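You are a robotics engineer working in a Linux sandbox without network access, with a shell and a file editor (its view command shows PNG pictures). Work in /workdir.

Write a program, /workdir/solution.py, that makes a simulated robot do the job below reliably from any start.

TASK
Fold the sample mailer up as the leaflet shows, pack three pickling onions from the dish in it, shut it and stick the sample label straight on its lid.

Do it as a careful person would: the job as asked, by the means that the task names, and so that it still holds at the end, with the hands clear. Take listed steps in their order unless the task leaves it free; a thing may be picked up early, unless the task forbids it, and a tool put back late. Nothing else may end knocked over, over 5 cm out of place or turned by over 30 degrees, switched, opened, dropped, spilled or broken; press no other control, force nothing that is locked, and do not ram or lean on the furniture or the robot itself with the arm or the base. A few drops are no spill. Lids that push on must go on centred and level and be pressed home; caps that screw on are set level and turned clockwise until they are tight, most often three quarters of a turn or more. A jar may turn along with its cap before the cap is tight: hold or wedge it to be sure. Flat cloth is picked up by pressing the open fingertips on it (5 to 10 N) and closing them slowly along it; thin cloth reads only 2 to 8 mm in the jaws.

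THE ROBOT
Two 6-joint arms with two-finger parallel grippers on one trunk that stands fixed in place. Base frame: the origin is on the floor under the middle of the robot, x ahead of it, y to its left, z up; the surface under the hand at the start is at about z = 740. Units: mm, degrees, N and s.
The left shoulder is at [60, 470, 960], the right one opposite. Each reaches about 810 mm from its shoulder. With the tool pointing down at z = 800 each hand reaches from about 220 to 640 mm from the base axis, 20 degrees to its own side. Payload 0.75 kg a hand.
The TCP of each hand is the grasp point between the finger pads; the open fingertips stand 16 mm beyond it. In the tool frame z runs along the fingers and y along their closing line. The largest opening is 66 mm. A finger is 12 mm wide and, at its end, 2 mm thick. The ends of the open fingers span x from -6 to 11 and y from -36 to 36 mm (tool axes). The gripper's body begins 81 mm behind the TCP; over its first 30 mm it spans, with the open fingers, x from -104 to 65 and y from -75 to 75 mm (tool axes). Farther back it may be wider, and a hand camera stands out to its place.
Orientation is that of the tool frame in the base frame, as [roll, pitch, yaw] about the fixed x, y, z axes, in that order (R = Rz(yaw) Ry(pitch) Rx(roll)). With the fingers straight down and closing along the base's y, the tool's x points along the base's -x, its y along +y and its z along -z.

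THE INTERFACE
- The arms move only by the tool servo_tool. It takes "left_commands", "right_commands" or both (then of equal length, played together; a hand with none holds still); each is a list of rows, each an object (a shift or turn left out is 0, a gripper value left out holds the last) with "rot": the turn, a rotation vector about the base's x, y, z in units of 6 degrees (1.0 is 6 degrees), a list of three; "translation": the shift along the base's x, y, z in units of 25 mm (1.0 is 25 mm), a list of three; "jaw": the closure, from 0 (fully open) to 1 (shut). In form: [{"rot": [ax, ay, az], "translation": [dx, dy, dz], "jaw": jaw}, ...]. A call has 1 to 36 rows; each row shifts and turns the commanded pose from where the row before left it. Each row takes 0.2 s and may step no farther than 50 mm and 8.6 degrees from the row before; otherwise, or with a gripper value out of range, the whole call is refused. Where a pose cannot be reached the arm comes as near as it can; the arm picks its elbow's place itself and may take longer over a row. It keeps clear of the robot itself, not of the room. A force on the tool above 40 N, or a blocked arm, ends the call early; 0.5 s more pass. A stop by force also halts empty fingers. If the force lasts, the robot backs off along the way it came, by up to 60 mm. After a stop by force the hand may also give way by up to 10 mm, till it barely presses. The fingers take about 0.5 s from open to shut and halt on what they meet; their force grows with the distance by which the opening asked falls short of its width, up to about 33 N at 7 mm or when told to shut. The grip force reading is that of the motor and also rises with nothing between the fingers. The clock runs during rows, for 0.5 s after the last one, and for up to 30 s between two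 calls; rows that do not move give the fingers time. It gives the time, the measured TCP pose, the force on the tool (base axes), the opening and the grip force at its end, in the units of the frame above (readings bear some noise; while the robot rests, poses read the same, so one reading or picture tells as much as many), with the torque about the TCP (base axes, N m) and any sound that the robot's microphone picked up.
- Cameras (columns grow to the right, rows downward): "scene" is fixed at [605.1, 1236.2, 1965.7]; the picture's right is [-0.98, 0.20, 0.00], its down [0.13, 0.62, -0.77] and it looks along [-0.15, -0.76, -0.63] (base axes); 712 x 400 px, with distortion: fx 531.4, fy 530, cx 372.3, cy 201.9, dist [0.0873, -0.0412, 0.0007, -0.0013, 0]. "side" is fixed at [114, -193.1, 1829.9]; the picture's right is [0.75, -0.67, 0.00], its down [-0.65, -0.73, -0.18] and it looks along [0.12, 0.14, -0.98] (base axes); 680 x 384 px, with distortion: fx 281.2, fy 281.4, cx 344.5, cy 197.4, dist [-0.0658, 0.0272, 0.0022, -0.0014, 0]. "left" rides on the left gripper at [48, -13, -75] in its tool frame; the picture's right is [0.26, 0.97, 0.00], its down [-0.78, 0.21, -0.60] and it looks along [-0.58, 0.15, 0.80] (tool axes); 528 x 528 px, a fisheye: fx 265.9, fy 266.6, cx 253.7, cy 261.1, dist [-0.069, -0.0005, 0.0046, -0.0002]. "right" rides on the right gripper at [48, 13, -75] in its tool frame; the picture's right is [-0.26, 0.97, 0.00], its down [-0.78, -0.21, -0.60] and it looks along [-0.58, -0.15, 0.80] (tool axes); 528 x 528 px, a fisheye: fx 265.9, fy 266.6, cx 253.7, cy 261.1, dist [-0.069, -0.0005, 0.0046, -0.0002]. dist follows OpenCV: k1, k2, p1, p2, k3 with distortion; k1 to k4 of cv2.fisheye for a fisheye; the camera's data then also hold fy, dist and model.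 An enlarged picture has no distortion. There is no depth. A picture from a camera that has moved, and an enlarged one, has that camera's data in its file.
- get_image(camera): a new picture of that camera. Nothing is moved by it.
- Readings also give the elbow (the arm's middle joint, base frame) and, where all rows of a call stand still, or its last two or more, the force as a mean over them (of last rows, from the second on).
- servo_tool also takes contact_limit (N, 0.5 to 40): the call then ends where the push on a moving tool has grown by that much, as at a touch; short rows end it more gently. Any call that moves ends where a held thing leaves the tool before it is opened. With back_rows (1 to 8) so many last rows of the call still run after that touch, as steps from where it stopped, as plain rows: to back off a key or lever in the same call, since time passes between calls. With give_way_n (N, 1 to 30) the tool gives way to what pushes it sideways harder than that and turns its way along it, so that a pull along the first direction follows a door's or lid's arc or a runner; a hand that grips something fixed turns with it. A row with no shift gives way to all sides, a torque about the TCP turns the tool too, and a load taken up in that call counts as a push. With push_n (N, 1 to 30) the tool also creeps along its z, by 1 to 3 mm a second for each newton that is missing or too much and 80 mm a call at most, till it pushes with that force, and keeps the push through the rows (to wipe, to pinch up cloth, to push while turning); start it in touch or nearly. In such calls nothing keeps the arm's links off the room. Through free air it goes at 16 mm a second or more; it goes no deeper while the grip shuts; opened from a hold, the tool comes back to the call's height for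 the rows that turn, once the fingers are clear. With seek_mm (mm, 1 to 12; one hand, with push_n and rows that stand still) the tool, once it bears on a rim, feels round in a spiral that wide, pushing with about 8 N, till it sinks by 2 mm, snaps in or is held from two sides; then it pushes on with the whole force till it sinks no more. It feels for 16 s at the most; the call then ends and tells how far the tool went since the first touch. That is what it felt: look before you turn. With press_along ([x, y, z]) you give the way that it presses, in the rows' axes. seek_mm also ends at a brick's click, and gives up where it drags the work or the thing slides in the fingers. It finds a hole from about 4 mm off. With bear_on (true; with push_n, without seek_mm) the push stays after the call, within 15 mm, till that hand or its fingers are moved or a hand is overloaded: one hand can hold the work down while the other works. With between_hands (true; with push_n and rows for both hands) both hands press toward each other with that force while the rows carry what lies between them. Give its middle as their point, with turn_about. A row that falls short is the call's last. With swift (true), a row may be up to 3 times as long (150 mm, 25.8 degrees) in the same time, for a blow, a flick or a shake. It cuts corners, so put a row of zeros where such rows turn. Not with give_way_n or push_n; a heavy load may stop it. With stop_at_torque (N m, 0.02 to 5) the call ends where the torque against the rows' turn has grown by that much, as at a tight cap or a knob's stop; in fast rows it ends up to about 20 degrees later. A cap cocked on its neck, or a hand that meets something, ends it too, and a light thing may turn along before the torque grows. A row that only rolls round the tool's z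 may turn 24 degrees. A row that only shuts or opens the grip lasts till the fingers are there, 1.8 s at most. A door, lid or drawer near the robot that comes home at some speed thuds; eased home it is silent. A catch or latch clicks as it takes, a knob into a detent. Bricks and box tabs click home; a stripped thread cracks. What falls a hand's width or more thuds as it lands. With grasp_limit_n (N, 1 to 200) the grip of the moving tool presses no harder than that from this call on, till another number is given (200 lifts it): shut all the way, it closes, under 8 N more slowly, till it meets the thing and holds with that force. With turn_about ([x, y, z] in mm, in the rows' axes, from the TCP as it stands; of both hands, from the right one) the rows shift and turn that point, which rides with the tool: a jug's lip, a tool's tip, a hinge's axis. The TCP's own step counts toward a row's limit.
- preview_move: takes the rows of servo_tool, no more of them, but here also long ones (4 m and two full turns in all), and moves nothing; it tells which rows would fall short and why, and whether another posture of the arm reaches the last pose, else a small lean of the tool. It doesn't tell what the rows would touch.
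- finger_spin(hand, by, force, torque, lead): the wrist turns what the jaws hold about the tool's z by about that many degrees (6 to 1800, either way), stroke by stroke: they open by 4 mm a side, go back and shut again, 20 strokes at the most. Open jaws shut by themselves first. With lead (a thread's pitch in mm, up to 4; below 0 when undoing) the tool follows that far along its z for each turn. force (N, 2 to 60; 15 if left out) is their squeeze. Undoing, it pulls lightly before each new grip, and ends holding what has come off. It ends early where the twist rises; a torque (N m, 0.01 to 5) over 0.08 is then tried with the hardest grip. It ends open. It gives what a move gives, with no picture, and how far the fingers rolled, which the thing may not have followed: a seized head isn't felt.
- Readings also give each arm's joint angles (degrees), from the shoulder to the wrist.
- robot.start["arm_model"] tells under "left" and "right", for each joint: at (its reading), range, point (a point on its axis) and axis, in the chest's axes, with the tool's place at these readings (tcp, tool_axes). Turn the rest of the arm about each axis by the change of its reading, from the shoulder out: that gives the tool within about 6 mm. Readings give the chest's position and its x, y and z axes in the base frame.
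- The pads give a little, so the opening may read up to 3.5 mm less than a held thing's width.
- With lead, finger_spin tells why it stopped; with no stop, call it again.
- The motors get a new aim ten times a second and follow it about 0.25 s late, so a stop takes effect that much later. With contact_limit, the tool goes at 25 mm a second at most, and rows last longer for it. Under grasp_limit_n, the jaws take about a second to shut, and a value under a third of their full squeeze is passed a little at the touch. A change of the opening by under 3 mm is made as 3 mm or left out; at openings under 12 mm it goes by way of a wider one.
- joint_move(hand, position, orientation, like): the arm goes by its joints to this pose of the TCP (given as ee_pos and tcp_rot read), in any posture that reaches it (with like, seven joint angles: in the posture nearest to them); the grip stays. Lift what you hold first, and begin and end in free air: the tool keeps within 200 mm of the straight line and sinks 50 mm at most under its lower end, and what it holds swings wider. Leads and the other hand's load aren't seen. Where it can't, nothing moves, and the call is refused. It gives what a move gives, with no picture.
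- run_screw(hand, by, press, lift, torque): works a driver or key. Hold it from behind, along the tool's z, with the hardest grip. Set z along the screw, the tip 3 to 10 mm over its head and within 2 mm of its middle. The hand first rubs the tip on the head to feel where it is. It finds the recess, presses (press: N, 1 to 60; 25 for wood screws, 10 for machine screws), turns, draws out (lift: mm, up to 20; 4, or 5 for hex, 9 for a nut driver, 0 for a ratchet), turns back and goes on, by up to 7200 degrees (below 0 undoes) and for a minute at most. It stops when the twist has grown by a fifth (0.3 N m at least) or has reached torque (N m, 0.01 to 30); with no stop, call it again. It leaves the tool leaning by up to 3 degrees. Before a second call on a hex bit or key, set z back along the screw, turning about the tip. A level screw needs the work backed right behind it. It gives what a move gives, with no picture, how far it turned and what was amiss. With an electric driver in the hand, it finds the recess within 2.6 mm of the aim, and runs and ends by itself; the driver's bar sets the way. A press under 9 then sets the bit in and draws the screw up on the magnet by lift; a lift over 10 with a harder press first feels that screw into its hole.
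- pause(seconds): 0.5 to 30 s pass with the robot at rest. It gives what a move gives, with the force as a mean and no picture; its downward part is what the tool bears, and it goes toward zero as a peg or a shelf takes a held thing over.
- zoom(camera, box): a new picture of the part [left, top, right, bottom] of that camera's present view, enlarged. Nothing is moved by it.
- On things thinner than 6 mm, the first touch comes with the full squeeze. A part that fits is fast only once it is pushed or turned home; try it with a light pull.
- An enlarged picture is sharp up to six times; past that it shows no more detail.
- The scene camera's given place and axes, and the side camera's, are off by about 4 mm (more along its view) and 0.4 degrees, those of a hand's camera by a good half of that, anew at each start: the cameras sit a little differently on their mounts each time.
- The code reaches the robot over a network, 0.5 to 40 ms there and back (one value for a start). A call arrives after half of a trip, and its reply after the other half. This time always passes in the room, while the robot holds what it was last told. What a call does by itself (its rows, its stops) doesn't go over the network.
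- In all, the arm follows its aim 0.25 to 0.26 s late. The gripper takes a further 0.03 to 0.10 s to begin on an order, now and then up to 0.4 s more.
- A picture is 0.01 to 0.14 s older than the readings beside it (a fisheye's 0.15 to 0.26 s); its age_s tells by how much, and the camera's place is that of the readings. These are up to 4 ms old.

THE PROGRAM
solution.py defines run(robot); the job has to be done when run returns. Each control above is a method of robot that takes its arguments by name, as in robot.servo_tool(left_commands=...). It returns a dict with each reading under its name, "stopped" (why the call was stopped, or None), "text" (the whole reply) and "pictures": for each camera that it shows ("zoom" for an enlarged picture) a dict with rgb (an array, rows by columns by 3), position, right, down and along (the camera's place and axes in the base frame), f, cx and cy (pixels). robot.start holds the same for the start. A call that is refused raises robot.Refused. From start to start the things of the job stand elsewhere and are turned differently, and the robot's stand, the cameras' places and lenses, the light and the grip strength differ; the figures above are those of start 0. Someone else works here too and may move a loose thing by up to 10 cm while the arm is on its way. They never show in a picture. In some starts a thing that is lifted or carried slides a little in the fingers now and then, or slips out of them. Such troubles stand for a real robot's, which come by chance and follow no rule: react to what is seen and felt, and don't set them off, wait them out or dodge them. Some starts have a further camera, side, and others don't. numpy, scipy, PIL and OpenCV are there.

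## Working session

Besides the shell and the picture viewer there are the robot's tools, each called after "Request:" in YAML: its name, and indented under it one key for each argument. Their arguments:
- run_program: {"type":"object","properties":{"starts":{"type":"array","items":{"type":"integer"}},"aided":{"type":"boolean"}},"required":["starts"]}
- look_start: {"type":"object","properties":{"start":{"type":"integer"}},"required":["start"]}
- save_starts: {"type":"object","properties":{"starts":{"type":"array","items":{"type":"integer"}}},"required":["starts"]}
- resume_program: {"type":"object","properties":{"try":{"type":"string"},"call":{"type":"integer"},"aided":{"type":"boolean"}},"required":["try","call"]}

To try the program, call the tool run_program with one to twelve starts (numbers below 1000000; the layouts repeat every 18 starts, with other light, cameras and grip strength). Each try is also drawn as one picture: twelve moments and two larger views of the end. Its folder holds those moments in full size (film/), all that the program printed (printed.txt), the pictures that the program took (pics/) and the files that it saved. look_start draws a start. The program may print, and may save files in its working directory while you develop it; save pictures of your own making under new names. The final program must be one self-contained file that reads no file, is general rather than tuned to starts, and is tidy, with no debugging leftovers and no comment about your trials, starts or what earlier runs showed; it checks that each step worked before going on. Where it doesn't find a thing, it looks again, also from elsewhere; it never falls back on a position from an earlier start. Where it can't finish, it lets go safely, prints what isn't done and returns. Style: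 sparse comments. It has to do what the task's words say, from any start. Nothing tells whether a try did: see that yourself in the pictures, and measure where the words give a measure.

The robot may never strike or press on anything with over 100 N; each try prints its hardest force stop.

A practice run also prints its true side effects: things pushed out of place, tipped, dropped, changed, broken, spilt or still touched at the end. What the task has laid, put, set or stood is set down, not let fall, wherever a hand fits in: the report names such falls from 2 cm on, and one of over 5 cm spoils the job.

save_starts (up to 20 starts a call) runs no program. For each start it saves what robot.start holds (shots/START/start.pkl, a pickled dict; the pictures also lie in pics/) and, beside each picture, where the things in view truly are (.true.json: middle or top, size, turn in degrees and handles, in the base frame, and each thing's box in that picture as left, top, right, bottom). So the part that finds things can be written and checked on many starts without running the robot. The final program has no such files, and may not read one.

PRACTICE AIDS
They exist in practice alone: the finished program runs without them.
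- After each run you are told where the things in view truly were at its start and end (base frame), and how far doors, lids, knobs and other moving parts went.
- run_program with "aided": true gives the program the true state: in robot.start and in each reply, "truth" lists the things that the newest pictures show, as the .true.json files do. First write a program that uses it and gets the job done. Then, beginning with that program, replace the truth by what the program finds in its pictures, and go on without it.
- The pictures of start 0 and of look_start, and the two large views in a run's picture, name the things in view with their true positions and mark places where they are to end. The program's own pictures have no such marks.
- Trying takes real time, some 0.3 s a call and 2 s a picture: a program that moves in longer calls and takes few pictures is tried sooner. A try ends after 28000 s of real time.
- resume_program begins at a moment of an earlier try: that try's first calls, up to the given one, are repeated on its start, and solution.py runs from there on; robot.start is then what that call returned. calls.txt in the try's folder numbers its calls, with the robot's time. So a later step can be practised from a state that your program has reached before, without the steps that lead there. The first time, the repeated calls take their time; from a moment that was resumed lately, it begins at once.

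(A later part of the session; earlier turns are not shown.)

```bash
cd /workdir; cat src/k_run.py; for r in 129_start121 131_start121 129_start31; do echo $r; cut -c1-200 runs/$r/log.txt | head -20; done; grep -h "^calib" runs/133_start121/log.txt
```

```text
EAR = 82


class Job(Labeller):
    """The steps in their order, each repeated till it is seen to have worked."""

    def __init__(self, rig, mailer):
        super().__init__(rig, mailer)
        self.row, self.packed, self.label, self.smooth = X, [], None, False

    def back_off(self):
        """Both hands let go and draw back along their fingers till these are clear of the card."""
        card = self.mailer.points()
        for hand in self.rig.hands:
            jaw, T = max(0, 1 - (hand.width + 16) / 66), hand.T
            ways = [shifted(T, 10 * Z - far * T[:3, 2]) for far in (30, 50, 70, 90, 110)]
            with suppress(OutOfReach):
                self.rig.move({hand: [(T, jaw, np.zeros(3))] * 3}, grasp_limit_n=200)
                for way in ways:
                    self.rig.move({hand: [way]}, speed=10)
                    if clearance(way, jaw, card) > 12:
                        break

    def withdraw(self, trouble=None, **ranges):
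        """Takes both hands clear; after a mishap they first back off and look."""
        for _ in range(3):
            try:
                if trouble:
                    self.back_off()
                    self.look(**ranges)
                elif pushing := [-hand.side for hand in self.rig.hands if hand.push.any()]:
                    self.lift_off(*pushing)
                return self.park(1, -1)
            except Failed as error:
                trouble = error
                log("TROUBLE in withdraw", error, trace())
        raise trouble

    def attempt(self, step, done, enough=None, tries=3, **ranges):
        """Runs a step and looks, with the creases that it works on anywhere in their ranges."""
        moved = 0
        while tries and not done():
            trouble = None
            mark(self, step)
            try:
                step()
            except Failed as error:
                trouble = error
                log("TROUBLE", error, trace())
            self.withdraw(trouble, **ranges)
            self.look(**ranges)
            self.slack = 0.3 if isinstance(trouble, OutOfReach) else 1.0
            moved += isinstance(trouble, Moved)
            tries -= not isinstance(trouble, Moved) or moved > 3
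        if not (enough or done)():
            raise Failed(trouble or "it did not hold")

    def survey(self):
        if len(self.find_dish(3)) < 3:
            raise Failed("three onions are not to be seen")
        self.find_label()
        self.park(1, -1)
        self.look()

    def raise_back(self):
        self.bring("back")
        if self.angle("back") < 30:
            self.lift_back()
        self.pin_strip()
        self.crease_back(False)

    def raise_front(self):
        self.bring("front")
        if self.angle("front") < 40:
            self.lift_front()
        else:
            self.pin_base()
            self.straddle_front()
        self.crease_front()

    def square_back(self):
        self.bring("front")
        self.pin_strip()
        self.crease_back(True)

    def ears(self, side):
        self.bring("ears" + suffix(side))
        self.steady(-side)
        for end, name in ((-1, "frontear"), (1, "backear")):
            if (angle := self.angle(name + suffix(side))) < EAR:
                self.ear(side, end, 3 if angle < 50 else 5)

    def side_wall(self, side):
        if side < 0:
            self.bring("sideL", 1 if self.angle("outerL") < 15 else 5)
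            self.steady(1)
        else:
            self.carry(-1, self.lane("sideR")[0])
            self.rig.move({self.hand(-1): [(self.hand(-1).aimed, 1, -14 * Z)] * 2}, grasp_limit_n=200)
            self.look()
        if self.angle("outer" + suffix(side)) < 15:
            self.loosen(side)
        if side < 0:
            self.right_up()
        self.roll(side)
        if side > 0:
            self.park(1)
            self.slide(-1, self.lane("box")[0])
            self.let_go(-1)

    def fold(self):
        at_least = lambda least, *names: lambda: self.angle(*names) >= least
        self.attempt(self.raise_back, at_least(52, "back"), back=(0, 90), backearL=(-30, 0), backearR=(-30, 0))
        self.attempt(self.raise_front, at_least(85, "front"), at_least(78, "front"), 4,
                     front=(0, 100), back=(30, 90), frontearL=(-40, 0), frontearR=(-40, 10))
        self.attempt(self.square_back, at_least(85, "back"), at_least(78, "back"),
                     back=(40, 100), backearL=(-40, 0), backearR=(-40, 0), wingR=(-5, 10))
        walls = {"front": (60, 95), "back": (60, 95)}
        for side in (-1, 1):
            names = [end + "ear" + suffix(side) for end in ("front", "back")]
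            self.attempt(partial(self.ears, side), at_least(EAR, *names), at_least(74, *names), **walls, **dict.fromkeys(names, (0, 100)))
        for side in (-1, 1):
            outer, top, inner = (name + suffix(side) for name in ("outer", "top", "inner"))
            self.attempt(partial(self.side_wall, side), lambda: side in self.clicked and self.angle(outer) > 72, tries=4,
                         **walls, **{outer: (0, 95), inner: (0, 110), top: (0, 90)})
            self.fasten(*walls, outer, top, inner, "frontear" + suffix(side), "backear" + suffix(side))

    def pack_one(self):
        self.bring("box")
        loose = self.find_dish(3 - len(self.packed))
        if loose:
            u, v = max(((-46, 20), (46, 20), (0, -8), (0, 20), (-46, -18), (46, -18)),
                       key=lambda spot: min([np.linalg.norm(p[:2] - spot) for p in self.packed] + [54]))
            side, origin = self.pick(min(loose, key=lambda p: p[1]))
            try:
                self.put(side, u, v)
            except Failed:
                if self.has_onion(side):
                    self.go(side, shifted(origin, 80 * Z), 1, 105)
                    self.set_down(side, origin)
                raise
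        self.count(len(self.packed) + 1)

    def pack(self):
        self.attempt(self.pack_one, lambda: len(self.packed) >= 3, tries=7)

    def fold_flaps(self):
        self.bring("box")
        self.crease_lid()

    def lower_lid(self):
        self.bring("shut", 1.5)
        self.shut()

    def close(self):
        flaps = ("wingL", "wingR", "tuck")
        self.attempt(self.fold_flaps, lambda: self.angle(*flaps) > 50, lid=(-10, 40), **dict.fromkeys(flaps, (-30, 110)))
        self.attempt(self.lower_lid, lambda: self.angle("lid") > 85, lambda: self.angle("lid") > 80, lid=(0, 95))
        self.fasten("lid", *flaps)

    def place_label(self):
        self.bring("shut", 1.5)
        self.take_label()
        self.lay_label()
        self.park(1, -1, height=120)
        self.look()
        self.label = self.label_on_lid()

    def press_label(self):
        self.bring("shut", 1.5)
        self.smooth_label(*self.label[:2])
        self.smooth = True

    def stick(self):
        self.attempt(self.place_label, lambda: self.label is not None, tries=4)
        self.attempt(self.press_label, lambda: self.smooth)


def run(robot):
    rig = Rig(robot)
    job, todo = Job(rig, None), ["folding the mailer", "packing the onions", "shutting the lid", "sticking on the label"]
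    begin(job)
    try:
        job.mailer = calibrate(rig)
        job.survey()
        for stage in (job.fold, job.pack, job.close, job.stick):
            stage()
            todo.pop(0)
    except (Failed, robot.Refused) as error:
        log("GAVE UP", error, trace())
        print(f"Not done: {', '.join(todo)} ({error}).")
        with suppress(Failed, robot.Refused):
            if job.mailer:
                job.withdraw(error)
    finish(job)
129_start121
changed 0.0000
calib [323.8 -72.  -79.9] 2635.4 2.1 (324.0, -72.0, 741.0, -81.0, 0) [-1.1 -0.1  0.2  1.5  1.7  0.1  2.4  0.9 -3.1  0.1 -0.1 -0. ] [-0.  -0.3  0.7  0.1 -1.3 -1.8 -0.5 -0.8 -0.5  0.4 -0.1 -0. ]
label [ 254.4 -447.7   -3.7] 1.0
label [ 254.7 -446.5   -3.5] 0.9
stance 2 -0.5
   touch right [6.1 2.3 1.  0.7] xy [ 1.1 -0. ] [-4.8  2.5 17.3]
   touch press 3 [(array([4.1, 2.4, 0.9]), np.float64(-0.4))]
  label curl [-1.9 -1.3  1. ] 66.0 [(array([ 3.3, -0.3, 11. ]), -90, 0, [815.0, 837.0])] 
  label shut [-0.2  1.5 -0.1] 0.0 [(array([-6.8,  2.1, 18. ]), -90, 9, [815.0, 850.0])] 
  label off [-1.3 -1.5  0. ] 0.0 [(array([42.4,  0.1, 96. ]), -90, 93, [866.0, 956.0])] 
TIMES 77 cpu 9 {'servo_tool': (25, 37), 'get_image': (29, 22), 'zoom': (4, 2), 'preview_move': (4, 1)}
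131_start121
changed 0.0000
calib [323.6 -72.2 -79.9] 2640.3 1.9 (324.0, -72.0, 741.0, -81.0, 0) [-1.1 -0.1  0.2  1.4  1.7  0.   2.4  0.7 -2.8  0.1 -0.1  0. ] [-0.  -0.4  0.8  0.1 -1.3 -1.7 -0.5 -0.7 -0.5  0.4 -0.2 -0. ]
KEYS {'right_mean force': '[0.66, 0.22, 3.42]', 'left_mean force': '[1.52, -0.45, -2.93]'}
label [ 253.8 -447.7   -3.7] 1.0
label [ 254.4 -446.9   -3.9] 1.0
stance 2 -0.5
   touch right [ 6.8  1.3  0.8  0.1 -0.2] xy [1.  0.1] [-7.6  2.2 32.2]
   touch press 3 [(array([3.8, 2.6, 6.1]), np.float64(-0.8))]
  label curl [-0.8 -0.9  0.1] 66.0 [(array([ 4.6,  0.2, 12. ]), -90, 0, [815.0, 839.0])] 
  label shut [-1.3  1.3  1.1] 0.0 [(array([-3.6,  2.7, 18. ]), -91, 12, [815.0, 851.0])] 
  label off [-0.7 -0.7 -0.8] 0.0 [(array([43.6,  0.9, 88. ]), -91, 93, [858.0, 948.0])] 
TIMES 79 cpu 11 {'servo_tool': (29, 41), 'get_image': (29, 21), 'zoom': (4, 2), 'preview_move': (4, 0)}
129_start31
changed 0.0000
calib [323.3 -73.9 -80. ] 2593.6 3.8 (324.0, -72.0, 741.0, -81.0, 0) [-0.9  0.1 -0.2  1.5  1.8  0.2  1.6 -0.9 -3.9 -0.2  0.1 -0. ] [ 0.1 -0.4  1.   0.  -1.4 -1.3 -2.6  0.   0.6  0.1 -0.1 -0. ]
label [ 254.4 -448.3   -3.9] 1.0
label [ 254.2 -447.5   -3.1] 1.0
stance 2 -0.5
   touch right [ 6.   2.3  0.6  0.1 -0.3] xy [1.1 0.3] [-5.9  3.8 28.7]
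   touch press 3 [(array([ 4.3,  0.5, -1.7]), np.float64(-1.1))]
  label curl [ 0.3 -0.6 -0.4] 66.0 [(array([ 4.8,  0.8, 12. ]), -91, 0, [815.0, 840.0])] 
  label shut [1.3 0.6 0.1] 0.2 [(array([-3.2,  0.3, 19. ]), -91, 13, [815.0, 852.0])] 
  label off [ 1.6 -0.6 -0.7] 0.2 [(array([46.9, -1. , 97. ]), -90, 93, [867.0, 957.0])] 
TIMES 69 cpu 9 {'servo_tool': (27, 37), 'get_image': (29, 21), 'zoom': (4, 2), 'preview_move': (4, 0)}
calib [323.6 -71.7 -79.9] 2645.0 3.0 (324.0, -72.0, 741.0, -81.0, 0) [-1.1 -0.1  0.3  1.4  1.7 -0.   2.4  0.8 -2.9  0.1 -0.1 -0. ] [-0.  -0.5  0.8  0.1 -1.3 -1.7 -0.5 -0.7  0.2  0.4 -0.1 -0. ]
```

```bash
cd /workdir; cat src/i_pack.py; awk '/pack_one/{f=1} f' runs/133_start124/log.txt | grep -v "^saved" | cut -c1-230 | head -150
```

```text
# Flaps of the lid: a point on the crease, the way out, the hand's tilt, its start behind the lid, its push, its last opening.
TUCK = (vec(5, 109.8), vec(0, 1), 30, -20, 2.5, 22)
WING = (vec(87.3, 60), vec(1, 0), 60, -34, 1.2, 0)


class Packer(Folder):
    """The onions and the lid."""

    def onions(self, shots):
        """The onions in view: those outside the mailer, and (in its frame) those in it."""
        found = [(p, apply(inv(self.mailer.T), p)) for p in find_onions(shots, self.mailer)]
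        return [p for p, q in found if np.any(np.abs(q[:2]) > (100, 60))], [q for _, q in found if np.all(np.abs(q[:2]) < (85, 50))]

    def find_dish(self, least):
        """Looks for loose onions, from further places while fewer than that many show. The dish lies along their row."""
        rig, hand = self.rig, self.hand(-1)
        for at in ((330, 330, 950), (420, 280, 960), (300, 420, 940), (330, 120, 980)):
            self.go(-1, pose(aim(-Z, -X), at), 0)
            loose = self.onions([rig.shot(name) for name in (hand.name, *rig.fixed)])[0]
            if len(loose) >= least:
                break
        if len(loose) >= 3:
            middle = np.mean(loose[:3], 0)
            self.row = np.linalg.svd(loose[:3] - middle)[2][0]
            dish = pose(np.column_stack([self.row, np.cross(Z, self.row), Z]), (*middle[:2], TABLE))
            self.around["dish"] = apply(dish, box_points((-122, -47, 0), (122, 47, 18), 10))
        self.around["onions"] = np.reshape([p + box_points((-18, -18, -18), (18, 18, 22)) for p in loose], (-1, 3))
        log("onions", loose)
        return loose

    def grasp_pose(self, middle):
        """A hand over an onion, pitched as it will be in the mailer, with its camera on a side that the arm allows."""
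        for side in (-1, 1):
            hand = self.hand(side)
            for across in (self.row, np.cross(Z, self.row)):
                for camera in sorted((np.cross(Z, across), np.cross(across, Z)), key=lambda d: d @ vec(1, side, 0)):
                    T = pose(aim(camera * sin(20) - Z * cos(20), camera), middle + 4 * Z)
                    with suppress(OutOfReach):
                        if min(hand.posture(shifted(T, up * Z))[4] for up in (0, 90)) > 15 and clearance(T, 0, BOUNDS) > 5:
                            return side, T
        raise OutOfReach("an onion lies out of reach")

    def pick(self, middle):
        """Takes up an onion, following it if it has been moved. Tells which hand has it, and from where."""
        rig = self.rig
        for _ in range(3):
            side, T = self.grasp_pose(middle)
            hand = self.hand(side)
            self.go(side, shifted(T, 75 * Z), 0.1, 100)
            near = self.onions([rig.shot(hand.name)])[0]
            if not near:
                raise Moved("an onion has been moved")
            middle, last = min(near, key=lambda p: np.linalg.norm(p - middle)), middle
            log("onion", last, middle, [t['centre'] for t in rig.robot.get_image(camera=hand.name).get('truth', []) if t['name'] == 'pickling onion'])
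            if np.linalg.norm(middle - last) < 20:
                break
        T = shifted(T, middle - last)
        rig.fly({hand: [shifted(T, -40 * T[:3, 2])]}, within=1.5)
        rig.move({hand: [T]}, speed=10)
        rig.move({hand: [(T, 1)] * 8}, grasp_limit_n=8)
        log("grip", hand.width, rig.reply['left_grasp_force'], (hand.T - T)[:3, 3])
        rig.move({hand: [shifted(T, 80 * Z)]}, speed=16)
        if not self.has_onion(side):
            raise Failed("an onion was missed")
        return side, T

    def has_onion(self, side):
        return 28 < self.hand(side).width < 56

    def set_down(self, side, T):
        rig, hand = self.rig, self.hand(side)
        rig.fly({hand: [shifted(T, 12 * Z)]}, speed=12, within=2)
        rig.move({hand: [T]}, speed=4)
        rep(self, 'set %s' % (hand.T - T)[:3, 3])
        rig.move({hand: [(hand.aimed, 1 - min(hand.width + 11, 66) / 66)] * 4}, grasp_limit_n=200)
        rig.move({hand: [shifted(T, 85 * Z)]}, speed=12)

    def put(self, side, u, v):
        """Sets the onion in a hand on the mailer's floor."""
        for _ in range(3):
            back = turn(X, np.interp(v, (-22, 20), (8, 24))) @ lean(-side * u / 4.5)
            T = self.tool(side, vec(side * u, v, 29) - 16 * back, back, Y)
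            self.go(side, shifted(T, 85 * Z), 1, 105)
            if self.look() < 6:
                break
        if not self.has_onion(side):
            raise Failed("an onion slipped")
        self.set_down(side, T)

    def count(self, expected):
        """Looks into the mailer, from further places while fewer onions show than are expected."""
        shots = []
        for u, tilt in ((15, 10), (50, 5), (-25, 20)):
            self.go(-1, self.tool(-1, vec(u, -20, 120), turn(X, 25) @ lean(tilt), Y), 0, 130)
            shots.append(self.rig.shot("left"))
            self.packed = self.onions(shots)[1]
            log("packed", self.packed)
            if len(self.packed) >= expected:
                break

    def on_lid(self, side, u, s, n, tilt, gap, finger=False):
        """Jaws across the lid; s runs up from its hinge and n out of its inner face. finger: the tip on that side is meant."""
        F = panel_frames(self.mailer.angles)["lid"]
        back, camera = F[:3, :3] @ vec(sin(tilt), cos(tilt), 0), F[:3, :3] @ vec(-cos(tilt), sin(tilt), 0)
        return self.tool(side, apply(F, (u, 121.4 + s, n)), back, camera, F[:3, 2] if finger else None, gap), 1 - gap / 66

    def over_wing(self, side):
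        """Open jaws on either side of a wing: clear of it, and at the lid."""
        n = 27 * sin(self.angle("wing" + suffix(side)))
        return self.on_lid(side, 170, 100, n, 75, 66), self.on_lid(side, 56, 72, n, 75, 66)

    def hold_lid(self, side):
        hand, (clear, near) = self.hand(side), self.over_wing(side)
        self.go(side, *clear)
        self.confirm()
        self.rig.fly({hand: [near]}, speed=15, within=1.5)
        self.rig.move({hand: [self.on_lid(side, 56, 72, 0, 75, 0)] * 4}, grasp_limit_n=200)

    def flap_path(self, side, flap, further=0):
        """One finger sweeps a flap of the lid round to its inner face while the other passes behind the lid."""
        hinge, out, tilt, behind, force, _ = flap
        steps = ((60, behind - 2, 0), (38, behind, 0), (41, 10, 1), (37, 32, 1), (26 + further / 3, 42 + further, 0.8),
                 (8 + further / 3, 46 + further, 0.4), (-14 + further / 3, 42 + further / 2, 0), (-30, 31, 0))
        return [(*self.on_lid(side, *hinge + d * out, n, tilt, 66, True), self.along(side, -force * push * Y)) for d, n, push in steps]

    def crease_flap(self, side, flap, further):
        """Tells if it ends with the flap squeezed toward the lid. further allows for the mailer giving way to a stiff crease."""
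        rig, hand, holder, path = self.rig, self.hand(side), self.hand(-side), self.flap_path(side, flap, further)
        hinge, out, tilt, _, _, gap = flap
        self.go(side, *path[0][:2])
        rig.fly({hand: [path[1]]}, speed=15)
        for T, jaw, push in path[2:]:
            self.work({hand: [(T, jaw, push)], holder: [(holder.aimed, None, -push)]}, speed=6)
            rep(self, 'swept %s %s' % tuple(self.mailer.T[:3, :3].T @ (h.T - h.aimed)[:3, 3] for h in rig.hands), 'wingL', 'wingR', 'tuck', 'lid')
            if np.linalg.norm(difference(hand.T, hand.aimed)[:3]) > 16:
                away = [(*self.on_lid(side, *hinge + d * out, 30, tilt, 66, True), np.zeros(3)) for d in (20, 75)]
                self.work({hand: away, holder: [(holder.aimed, None, np.zeros(3))]}, speed=8)
                log("JAM")
                return False
        steps = (-2, 52), (2, 38), (gap / 2 + 2, gap + 12), *[(gap / 2, gap)] * 4
        self.work({hand: [self.on_lid(side, *hinge - 36 * out, n, tilt, g) for n, g in steps]}, speed=4, grasp_limit_n=15)
        rep(self, 'squeezed %.1f' % hand.width, 'wingL', 'wingR', 'tuck', 'lid', 'back')
        return True

    def leave_flap(self, side, flap):
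        hand, (hinge, out, tilt, *_) = self.hand(side), flap
        back = [step[:2] for step in self.flap_path(side, flap)[:3:-1]] + [self.on_lid(side, *hinge + 75 * out, 36, tilt, 66, True)]
        self.rig.move({hand: [(hand.aimed, 0)] * 2 + back}, speed=8, grasp_limit_n=200)
        rep(self, 'left', 'wingL', 'wingR', 'tuck', 'lid', 'back')

    def fold_wing(self, side):
        """Ends with the wing pinched flat on the lid, which the jaws feel as two layers of card."""
        name = "wing" + suffix(side)
        for _ in range(3):
            if self.crease_flap(side, WING, 8 if self.angle(name) < 12 else 0):
                if 4.5 < self.hand(side).width < 12:
                    return self.expect(**{name: 170})
                self.leave_flap(side, WING)
            self.look(**{name: (-40, 110)})
        raise Failed("a wing of the lid won't fold")

    def crease_lid(self):
        """One hand holds the lid while the other folds the tuck flap and its own wing; then they swap."""
        side = 1 if self.angle("wingL") < max(45, self.angle("wingR")) else -1
        self.hold_lid(-side)
        for further in (9, 14, 3):
            if self.angle("tuck") > 60:
                break
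            if self.crease_flap(side, TUCK, further):
                self.leave_flap(side, TUCK)
                self.expect(tuck=78)
            self.look(tuck=(0, 110))
        if self.angle("tuck") < 55:
            raise Failed("the tuck flap won't fold")
        self.fold_wing(side)
        clear, near = self.over_wing(-side)
        self.rig.move({self.hand(-side): [near] * 3 + [clear]}, speed=12)
        self.fold_wing(-side)
        self.expect(wingR=95, wingL=95)
        self.leave_flap(-side, WING)
        self.leave_flap(side, WING)

    def corner_pose(self, lid, tuck, s, r=28):
        """One fingertip on the lid, s from its hinge, and the other on the tuck flap."""
        frames = panel_frames({**self.mailer.angles, "lid": lid, "tuck": tuck})
        rear, front = apply(frames["lid"], (15, 121.4 + s, -2)), apply(frames["tuck"], (15, 231.2 + r, -2))
        gap = np.linalg.norm(rear - front)
        back = np.cross(X, rear - front) / gap * cos(20) + X * sin(20)
        return self.tool(1, (rear + front) / 2, back, X), 1 - gap / 66

    def shut(self):
        """Pinches the tuck flap in toward the lid, swings both down till the flap is behind the front wall, and presses the lid home."""
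        rig, hand, lid = self.rig, self.hand(1), self.angle("lid")
        N = ('lid', 'tuck', 'back', 'front', 'wingL', 'wingR')

        def on_top(a, pitch, gap):
            at = apply(panel_frames({**self.mailer.angles, "lid": a})["lid"], (15, 205, -2))
            return self.tool(1, at, turn(X, pitch) @ lean(20), X, Y, gap), 1 - gap / 66

        steps = [(a, self.corner_pose(a, t, s)) for a, t, s in
                 ((lid, 118, 96), (15, 120, 94), (30, 122, 91), (45, 128, 88), (54, 136, 86), (60, 138, 85), (66, 134, 84)) if lid <= a < 67]
        steps += [(p[0], on_top(*p)) for p in ((68, 30, 44), (72, 20, 60), (82, 10, 66), (91, 5, 66), (95, 5, 66)) if p[0] >= min(lid, 82)]
        T, jaw = steps[0][1]
        out = self.along(1, turn(X, lid) @ Z if lid < 67 else Z)
        self.go(1, shifted(T, 60 * out), min(jaw, 1 - 56 / 66), 200)
        self.confirm()
        rig.fly({hand: [shifted(T, 30 * out)]}, within=1.5)
        self.work({hand: [shifted(T, 15 * out), (T, min(jaw, 1 - 44 / 66))]}, speed=5)
        rep(self, 'down', *N)
        for a, step in steps:
            self.work({hand: [step] * 2}, speed=4, spin=4)
            rep(self, 'arc %d %s' % (a, self.mailer.T[:3, :3].T @ (hand.T - hand.aimed)[:3, 3]), *N)
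            if np.linalg.norm(difference(hand.T, hand.aimed)[:3]) > 25:
                raise Failed("the lid is blocked")
            self.expect(lid=min(a, 90))
        self.rise([hand], 190)
        self.expect(tuck=90)
== 10 pack_one
bring box [372. -34. -90.] [8. 8. 4.]
onions [array([454.2, 286.2, 763. ]), array([379.1, 274.9, 763. ]), array([303.9, 262.6, 763. ])]
onion [303.9 262.6 763. ] [302.1 263.2 763. ] [[300.0, 266.0, 763.0], [374.0, 282.0, 765.0], [450.0, 288.0, 764.0]]
grip 40.3 7.2 [ 0.5 -0.1 -0. ]
look48 put [368 -34 -90] err [ 3.5 -3.1  0.7] sup 216
set [-1.   2.  -1.1]  at [364, -31, -91] 
packed [array([-50.8,  20.1,  23. ])]
look49 attempt [369 -34 -90] err [ 4.5 -3.4  0.8] sup 442
== 11 pack_one
bring box [372. -34. -90.] [8. 8. 4.]
onions [array([454.2, 286.5, 763. ]), array([379.1, 275. , 763. ])]
onion [379.1 275.  763. ] [376.8 276.1 763. ] [[388.0, 20.0, 762.0], [374.0, 282.0, 765.0], [450.0, 288.0, 764.0]]
grip 38.1 6.5 [-1.2  0.5 -2. ]
look50 put [368 -34 -91] err [ 3.7 -3.1  0.5] sup 196
set [ 1.3 -1.2  6.4]  at [364, -31, -91] 
packed [array([55.1, 19.9, 23. ]), array([-50.4,  19.6,  23. ])]
look51 attempt [368 -35 -90] err [ 4.4 -3.   1. ] sup 469
== 12 pack_one
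bring box [372. -34. -90.] [8. 8. 4.]
onions [array([454.3, 286.5, 763. ])]
onion [454.3 286.5 763. ] [452.6 287.7 763. ] [[387.0, 19.0, 762.0], [391.0, -85.0, 764.0], [450.0, 288.0, 764.0]]
grip 39.4 6.6 [-0.8  1.2 -1.3]
look52 put [367 -34 -90] err [ 3.4 -2.3  0.8] sup 223
set [ 0.3 -0.6 -0. ]  at [364, -32, -91] 
packed [array([57.3, 18. , 23. ]), array([  3.7, -13. ,  23. ]), array([-49.4,  19.7,  23. ])]
look53 attempt [368 -35 -90] err [ 4.3 -3.   1. ] sup 479
== 13 fold_flaps
bring box [372. -34. -90.] [8. 8. 4.]
look54 confirm [368 -35 -90] err [ 3.7 -3.   0.9] sup 448
swept [ 1.9 -0.4  1.3] [2.8 1.  1. ] w-0 w-1 t12 l3 at [366, -31, -94] l:rail-wingL 11
swept [ 4.6 -3.4  1.4] [3.6 4.2 2.6] w-0 w-1 t16 l7 at [368, -32, -96] l:rail-wingL 9
swept [ 7.9 -8.3  0.7] [6.8 9.5 7.3] w0 w-1 t18 l10 at [368, -35, -97] l:rail-wingL 6
swept [ 7.  -7.5 -0.6] [2.1 4.7 6.6] w0 w-1 t50 l10 at [368, -34, -97] l:rail-wingL 6
swept [ 4.2 -3.6 -0. ] [-0.  -0.5  4.8] w0 w-1 t95 l8 at [371, -33, -95] l:rail-wingL 9
swept [1.2 1.1 0.6] [-4.7 -3.8  5. ] w0 w-1 t129 l1 at [370, -33, -91] l:rail-wingL 12
squeezed 33.2 w0 w-1 t134 l1 b91 at [372, -35, -88] l:rail-wingL 12
left w0 w-1 t73 l0 b91 at [372, -35, -89] 
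look55 crease_lid [372 -37 -88] err [ 0.4 -2.2  1.4] sup 211 tuck=74/73~1
swept [0.3 2.4 0.6] [-0.6  0.2 -0.8] w0 w10 t73 l-1 at [368, -31, -91] 
swept [0.8 1.6 0.9] [ 1.1  1.1 -0.6] w0 w18 t73 l-1 at [363, -29, -95] l:rail-wingL 12
swept [1.1 1.3 0.9] [ 4.9  4.6 -0.5] w2 w29 t73 l-1 at [360, -27, -97] l:rail-wingL 12
swept [0.9 1.4 0.8] [5.5 6.1 1.2] w2 w54 t73 l-2 at [360, -26, -97] l:rail-wingL 12
swept [-0.7  3.   0.5] [ 2.   3.3 -1.8] w2 w105 t73 l-1 at [366, -29, -93] 
swept [-0.9  3.2  0.5] [ 2.4  2.  -1.1] w2 w143 t73 l-1 at [367, -30, -92] 
squeezed 7.1 w2 w172 t73 l-1 b90 at [370, -32, -89] 
swept [-0.8  2.6  0.2] [-1.8  0.7  0.5] w14 w172 t73 l-1 at [372, -37, -85] 
swept [-1.7  4.5 -0.8] [-1.9  0.5  0.5] w21 w172 t73 l-1 at [367, -41, -81] 
swept [-4.6  7.9 -0.2] [-3.  -0.7  0.9] w37 w172 t73 l-1 at [365, -42, -80] 
swept [-3.8  3.6 -1.7] [-0.5  1.4 -0. ] w70 w172 t73 l-2 at [366, -43, -81] 
swept [-1.8  1.5 -1.7] [ 1.1  3.4 -0.4] w107 w172 t73 l-1 at [374, -37, -87] 
swept [-0.5 -0.  -1.4] [ 1.1  3.3 -0.5] w134 w172 t73 l-1 at [376, -36, -88] 
squeezed 7.8 w172 w172 t73 l-1 b90 at [375, -33, -89] 
left w76 w172 t73 l-1 b90 at [376, -31, -91] 
left w76 w104 t73 l-1 b90 at [377, -30, -90] 
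look56 attempt [380 -32 -90] err [ 2.8 -1.5  0.4] sup 473 lid=1/nan~0 tuck=72/73~2 wingR=96/104~5 wingL=79/76~3
== 14 lower_lid
bring shut [380. -34. -90.] [ 8. 10.  4.]
look57 confirm [380 -32 -90] err [ 3.3 -2.2  0.3] sup 433 wingR=96/104
down l-1 t111 b90 f89 w76 w104 at [377, -30, -90] 
arc 0 [ 0.3 -0.4  0.8] l1 t115 b90 f89 w76 w103 at [379, -30, -89] 
arc 15 [1.3 2.2 3.4] l11 t115 b91 f90 w76 w103 at [379, -30, -89] 
arc 30 [ 1.9  7.2 10.1] l21 t115 b91 f90 w76 w103 at [379, -30, -89] 
arc 45 [ 3.  19.8 31.5] l22 t115 b91 f90 w76 w103 at [379, -30, -89] 
TROUBLE the lid is blocked lower_lid>shut
look58 withdraw [380 -32 -89] err [ 4.4 -2.7 -0.1] sup 183 lid=20/10~2 wingR=96/103 topL=90/95
look59 attempt [411 -19 -87] err [ 4.4 -2.5  0.5] sup 482 lid=11/nan~0 wingR=96/103 topL=90/95
== 15 lower_lid
bring shut [380. -34. -90.] [ 8. 10.  4.]
look60 confirm [410 -19 -86] err [ 3.3 -2.1  0.5] sup 356 wingR=96/103 topL=90/95
KEYS {'stopped in row 5 (left hand)': 'the held thing left the tool; the commanded pose is now the measured one'}
STOP stopped in row 5 (left hand): the held thing left the tool; the comman
look61 bring [395 -22 -83] err [ 4.8 -2.2  0.4] sup 453 wingR=96/103
bring shut [380. -34. -90.] [ 8. 10.  4.]
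look62 confirm [393 -22 -82] err [ 3.3 -1.9  0.6] sup 340 wingR=97/103
look63 bring [395 -27 -86] err [ 5.  -2.4  0.6] sup 439 wingR=97/103
bring shut [380. -34. -90.] [ 8. 10.  4.]
look64 confirm [394 -27 -86] err [ 3.7 -2.3  0.8] sup 443 wingR=97/103
down l9 t107 b90 f89 w76 w103 at [393, -24, -86] 
arc 8 [-0.5  0.2  2.1] l9 t114 b90 f89 w76 w103 at [394, -24, -86] 
arc 15 [1.2 1.9 4.2] l13 t115 b90 f89 w76 w103 at [394, -25, -86] 
arc 30 [ 2.3  6.7 12.5] l21 t115 b91 f89 w76 w103 at [394, -25, -87] 
arc 45 [ 3.3 18.2 33.1] l22 t115 b91 f89 w75 w103 at [394, -25, -87] 
TROUBLE the lid is blocked lower_lid>shut
look65 withdraw [398 -28 -86] err [ 4.5 -2.7  0.7] sup 405 lid=13/10~0 wingR=97/103 topL=90/95
look66 attempt [398 -28 -86] err [ 4.2 -2.9  0.6] sup 505 lid=13/nan~0 wingR=97/103 topL=90/95
== 16 lower_lid
bring shut [380. -34. -90.] [ 8. 10.  4.]
look67 confirm [397 -28 -86] err [ 3.4 -2.9  0.6] sup 339 wingR=97/103 topL=90/95
look68 bring [386 -31 -90] err [ 5.  -3.4  0.4] sup 414 wingR=97/103
bring shut [380. -34. -90.] [ 8. 10.  4.]
look69 confirm [386 -31 -89] err [ 4.6 -2.7  0.6] sup 390 wingR=97/103
down l9 t111 b90 f89 w75 w103 at [382, -28, -90] 
arc 11 [-1.1 -0.5  1.3] l10 t115 b90 f89 w75 w103 at [383, -28, -90] 
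arc 15 [-0.8  0.7  3.5] l13 t115 b90 f89 w75 w103 at [383, -28, -90] 
arc 30 [-0.1  5.9 10.7] l21 t115 b91 f89 w75 w103 at [383, -28, -90] 
arc 45 [ 0.9 18.  31.6] l22 t115 b91 f89 w74 w103 at [383, -28, -90] 
TROUBLE the lid is blocked lower_lid>shut
look70 withdraw [391 -32 -91] err [ 4.  -3.   0.1] sup 385 lid=13/10~0 wingR=97/103 topL=90/95
look71 attempt [391 -33 -91] err [ 3.9 -3.5  0. ] sup 452 lid=13/nan~0 wingR=97/103 topL=90/95
GAVE UP the lid is blocked close>attempt
look72 withdraw [391 -32 -91] err [ 3.6 -3.2  0. ] sup 519 wingR=97/103 topL=90/95
TIMES 1581 cpu 79 {'servo_tool': (734, 1223), 'get_image': (184, 157), 'zoom': (148, 98), 'pause': (7, 12)}
END t 1340.6
  label end [ 1.   0.6 -1. ] 63.2 [(array([408. , -64.7,  75. ]), 25, 0, [814.0, 816.0])] 
{'at': (387.0, -29.0, 742.0, -91.0, 0), 'tilt': 0, 'innerR': 85.6, 'topR': 93.8, 'outerR': 89.6, 'backearR': 89.5, 'innerL': 85.2, 'frontearR': 89.5, 'wingL': 73.5, 'backearL': 89.5, 'outerL': 89.6, 'back': 91.0, 'topL': 95.0, 'wi
```

```bash
cd /workdir; for d in runs/12[0-6]_start* runs/133_start*; do echo "$d $(grep '^left w' $d/log.txt | tail -1 | cut -c1-60) | $(grep -A1 '^left w' $d/log.txt | tail -1 | cut -c1-160)"; done | grep -v "|\s*$"
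```

```text
runs/120_start88 left w91 w104 t77 l-1 b90 at [377, -32, -92]  | look3 attempt [381 -33 -92] err [ 4.4 -0.6  0.4] sup 325 lid=-1/nan~3 tuck=76/nan~2 topR=75/87 wingR=103/104~8 topL=-0/88 wingL=95/91~5
runs/121_start88 left w92 w104 t76 l-1 b90 at [378, -31, -92]  | look3 attempt [382 -32 -92] err [ 4.3 -1.5  0.2] sup 325 lid=-1/nan~3 tuck=75/nan~2 topR=75/87 innerR=-1/92 wingR=110/104~8 topL=-0/88 backearL=84/90 wingL=95/9
runs/122_start109 left w93 w104 t77 l-0 b90 at [376, -30, -92]  | look65 attempt [377 -29 -92] err [0.8 1.  0.3] sup 450 lid=-0/nan~2 tuck=76/nan~2 topR=75/93 innerR=-0/87 wingR=110/104~8 topL=-0/92 frontearL=82/90 wingL=110/9
runs/122_start114 left w92 w104 t82 l0 b90 at [378, -35, -92]  | look76 attempt [380 -33 -92] err [2.3 2.4 0.2] sup 389 lid=0/nan~3 tuck=81/nan~2 topR=69/92 wingR=110/104~8 topL=22/91 wingL=101/92~5
runs/122_start115 left w91 w104 t78 l-1 b90 at [371, -29, -90]  | look50 attempt [376 -30 -90] err [ 4.6 -0.6 -0.3] sup 272 lid=2/nan~2 tuck=78/78~3 innerR=35/88 wingR=103/104~4 topL=-0/92 innerL=93/87 wingL=101/91~2
runs/122_start116 left w91 w104 t78 l-1 b90 at [380, -32, -91]  | look53 attempt [381 -30 -91] err [ 1.4  1.6 -0.1] sup 262 lid=1/nan~2 tuck=77/78~3 innerR=77/88 wingR=110/104~8 topL=0/92 innerL=93/88 backearL=83/90 wingL=110/
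runs/122_start118 left w93 w104 t78 l-0 b90 at [379, -32, -91]  | look51 attempt [375 -32 -91] err [-3.8 -0.4  0.2] sup 257 lid=-1/nan~3 tuck=79/nan~2 wingR=96/104~5 topL=7/93 innerL=92/87 backearL=84/90 wingL=93/93~2
runs/122_start120 left w92 w104 t80 l-1 b90 at [376, -32, -90]  | look64 attempt [375 -35 -90] err [-1.1 -2.6  0.2] sup 262 lid=0/nan~4 tuck=79/nan~2 outerR=86/46 topR=56/-2 innerR=0/7 wingR=95/104~8 topL=5/88 wingL=109/92~5
runs/122_start122 left w92 w104 t80 l-1 b90 at [380, -28, -91]  | look58 attempt [381 -27 -91] err [0.7 1.  0.1] sup 529 lid=0/nan~2 tuck=79/nan~2 topR=85/94 innerR=92/86 wingR=96/104~5 topL=63/91 frontearL=84/90 wingL=112/92~
runs/123_start108 left w3 w4 t18 l-3 b90 at [359, -64, -101] l:rail-wingL 11 | look53 crease_lid [ 347  -52 -101] err [-11.6  12.5  -0.1] sup 129 tuck=31/18~2 innerL=99/91 backearL=84/90 tilt=0/11
runs/123_start110 left w93 w104 t76 l-0 b90 at [380, -26, -87]  | look58 attempt [378 -28 -87] err [-1.6 -2.5 -0.2] sup 540 lid=-1/nan~2 tuck=75/nan~2 innerR=14/91 wingR=105/104~4 innerL=98/87 wingL=101/93~6
runs/123_start111 left w91 w104 t78 l-1 b90 at [374, -21, -92]  | look54 attempt [375 -25 -93] err [ 0.5 -4.2 -0.7] sup 704 lid=-2/nan~2 tuck=81/nan~2 innerR=69/90 wingR=101/104~2 topL=79/88 frontearL=82/90 wingL=91/91~2
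runs/123_start113 left w93 w104 t76 l-0 b90 at [373, -32, -92]  | look61 attempt [374 -30 -92] err [0.7 2.4 0.4] sup 651 lid=-1/nan~1 tuck=76/nan~3 innerR=106/87 wingR=102/104~7 topL=86/93 innerL=100/87 wingL=94/93~5
runs/123_start114 left w90 w104 t78 l-1 b90 at [383, -30, -90]  | look55 attempt [388 -28 -90] err [ 4.5  2.  -0.2] sup 636 lid=-1/nan~2 tuck=78/nan~2 topR=85/92 innerR=69/87 wingR=110/104~8 topL=85/90 innerL=101/89 wingL=90/9
runs/123_start120 left w91 w104 t77 l-0 b90 at [385, -29, -90]  | look48 attempt [384 -31 -90] err [-1.  -2.   0.3] sup 662 lid=2/nan~2 tuck=76/nan~2 topR=85/94 innerR=69/85 wingR=98/104~3 innerL=99/88 wingL=95/91~4
runs/123_start124 left w2 w-1 t22 l1 b90 at [360, -83, -100] l:rail-wingL 7 | look56 crease_lid [ 344  -74 -102] err [-16.4   9.4  -1.8] sup 64 tuck=63/22~6 innerL=99/91 frontearL=96/90 tilt=0/17
runs/123_start125 left w132 w103 t63 l-0 b90 at [363, 25, -129]  | look57 crease_lid [ 364   24 -129] err [ 1.5 -0.5  0. ] sup 216 tuck=67/63~3 topR=81/91 topL=85/92 innerL=101/87 wingL=90/132
runs/125_start108 left w93 w104 t74 l-1 b90 at [391, -30, -87]  | look53 attempt [387 -29 -87] err [-4.3  0.5  0.3] sup 666 lid=0/nan~0 tuck=73/nan~2 wingR=96/104~5 wingL=91/93~2
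runs/125_start111 left w91 w104 t79 l-1 b90 at [382, -23, -89]  | look51 attempt [381 -26 -89] err [-0.7 -2.8  0.3] sup 714 lid=1/nan~0 tuck=77/79~1 wingR=102/104~2 wingL=92/91~2
runs/125_start112 left w91 w104 t77 l-1 b90 at [383, -25, -89]  | look53 attempt [381 -29 -89] err [-1.7 -3.6 -0.2] sup 614 lid=-1/nan~0 tuck=77/nan~2 wingR=96/104~4 wingL=81/91~5
runs/125_start113 left w95 w104 t76 l-1 b90 at [378, -29, -88]  | look57 attempt [378 -26 -88] err [ 0.   3.  -0.3] sup 612 lid=0/nan~0 tuck=77/nan~2 wingR=97/104~7 wingL=97/95~3
runs/125_start117 left w94 w104 t75 l-1 b90 at [377, -33, -89]  | look80 attempt [380 -32 -88] err [3.1 0.6 0.5] sup 604 lid=1/nan~0 tuck=74/nan~2 wingR=96/104~5 wingL=97/94~3
runs/125_start118 left w94 w104 t76 l-1 b90 at [378, -31, -91]  | look51 attempt [375 -30 -91] err [-3.1  0.9  0.4] sup 704 lid=0/nan~0 tuck=75/76~1 wingR=101/104~3 wingL=94/94~2
runs/125_start119 left w91 w104 t76 l-1 b90 at [386, -37, -88]  | look60 attempt [383 -33 -88] err [-3.   4.   0.1] sup 738 lid=1/nan~0 tuck=75/nan~1 wingR=107/104~2 wingL=90/91~2
runs/125_start121 left w93 w104 t64 l-1 b90 at [379, -38, -88]  | look50 attempt [377 -36 -87] err [-1.5  1.7  0.8] sup 605 lid=1/nan~0 tuck=62/64~1 wingR=102/104~2 wingL=95/93~4
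runs/125_start122 left w91 w104 t76 l-1 b90 at [383, -33, -87]  | look53 attempt [382 -31 -86] err [-0.5  1.8  0.5] sup 765 lid=0/nan~0 tuck=76/nan~1 wingR=104/104~3 wingL=98/91~3
runs/125_start123 left w92 w104 t76 l-1 b90 at [386, -24, -89]  | look47 attempt [383 -29 -89] err [-2.6 -5.1 -0. ] sup 677 lid=-1/nan~0 tuck=78/nan~2 wingR=99/104~3 wingL=94/92~3
runs/125_start124 left w91 w104 t74 l-1 b90 at [376, -33, -89]  | look56 attempt [380 -35 -89] err [ 3.5 -1.7  0. ] sup 498 lid=1/nan~0 tuck=73/74~2 wingR=95/104~7 wingL=93/91~2
runs/125_start125 left w93 w104 t60 l-1 b90 at [377, -33, -87]  | look54 attempt [379 -33 -87] err [ 2.1 -0.2 -0.5] sup 503 lid=0/nan~1 tuck=60/nan~2 wingR=95/104~3 wingL=95/93~3
runs/133_start112 left w91 w104 t76 l-1 b90 at [382, -24, -90]  | look53 attempt [379 -28 -90] err [-3.  -3.9  0.1] sup 590 lid=-1/nan~0 tuck=76/nan~2 wingR=95/104~3 wingL=95/91~4
runs/133_start118 left w93 w104 t75 l-1 b90 at [380, -30, -90]  | look50 attempt [376 -28 -90] err [-4.2  1.7  0.2] sup 673 lid=0/nan~0 tuck=74/75~1 wingR=100/104~4 wingL=93/93~2
runs/133_start119 left w91 w104 t77 l-1 b90 at [389, -32, -89]  | look55 attempt [386 -28 -89] err [-2.6  4.1  0.4] sup 742 lid=0/nan~0 tuck=75/nan~1 wingR=100/104~3 wingL=90/91~2
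runs/133_start121 left w93 w104 t61 l-1 b90 at [397, -37, -87]  | look64 attempt [395 -35 -86] err [-1.6  2.3  0.8] sup 565 lid=1/nan~0 tuck=59/61~2 wingR=102/104~2 wingL=94/93~4
runs/133_start123 left w91 w104 t77 l-1 b90 at [384, -24, -88]  | look51 attempt [382 -28 -88] err [-1.8 -4.  -0.5] sup 676 lid=-0/nan~0 tuck=77/nan~2 wingR=96/104~5 wingL=93/91~3
runs/133_start124 left w76 w104 t73 l-1 b90 at [377, -30, -90]  | look56 attempt [380 -32 -90] err [ 2.8 -1.5  0.4] sup 473 lid=1/nan~0 tuck=72/73~2 wingR=96/104~5 wingL=79/76~3
runs/133_start128 left w94 w104 t60 l-1 b90 at [381, -32, -90]  | look54 attempt [377 -37 -90] err [-3.9 -4.6  0.1] sup 500 lid=1/nan~0 tuck=58/60~1 wingR=99/104~5 wingL=90/94~6
runs/133_start129 left w92 w104 t76 l-1 b90 at [384, -29, -89]  | look51 attempt [383 -31 -89] err [-1.4 -2.1 -0. ] sup 802 lid=1/nan~0 tuck=75/nan~1 wingR=101/104~2 wingL=95/92~2
runs/133_start132 left w91 w104 t77 l-1 b90 at [380, -30, -88]  | look59 attempt [382 -26 -89] err [ 2.2  4.4 -0.5] sup 525 lid=1/-1~0 tuck=76/77~2 wingR=95/104~6 wingL=109/91~4
runs/133_start133 left w92 w104 t76 l-1 b90 at [373, -24, -90]  | look55 attempt [376 -24 -90] err [3.3 0.  0.1] sup 678 lid=1/nan~0 tuck=75/nan~1 wingR=101/104~2 wingL=94/92~2
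runs/133_start138 left w91 w104 t78 l-1 b90 at [386, -28, -88]  | look54 attempt [385 -30 -88] err [-1.2 -2.4 -0.4] sup 811 lid=1/nan~0 tuck=77/78~1 wingR=102/104~2 wingL=97/91~3
```

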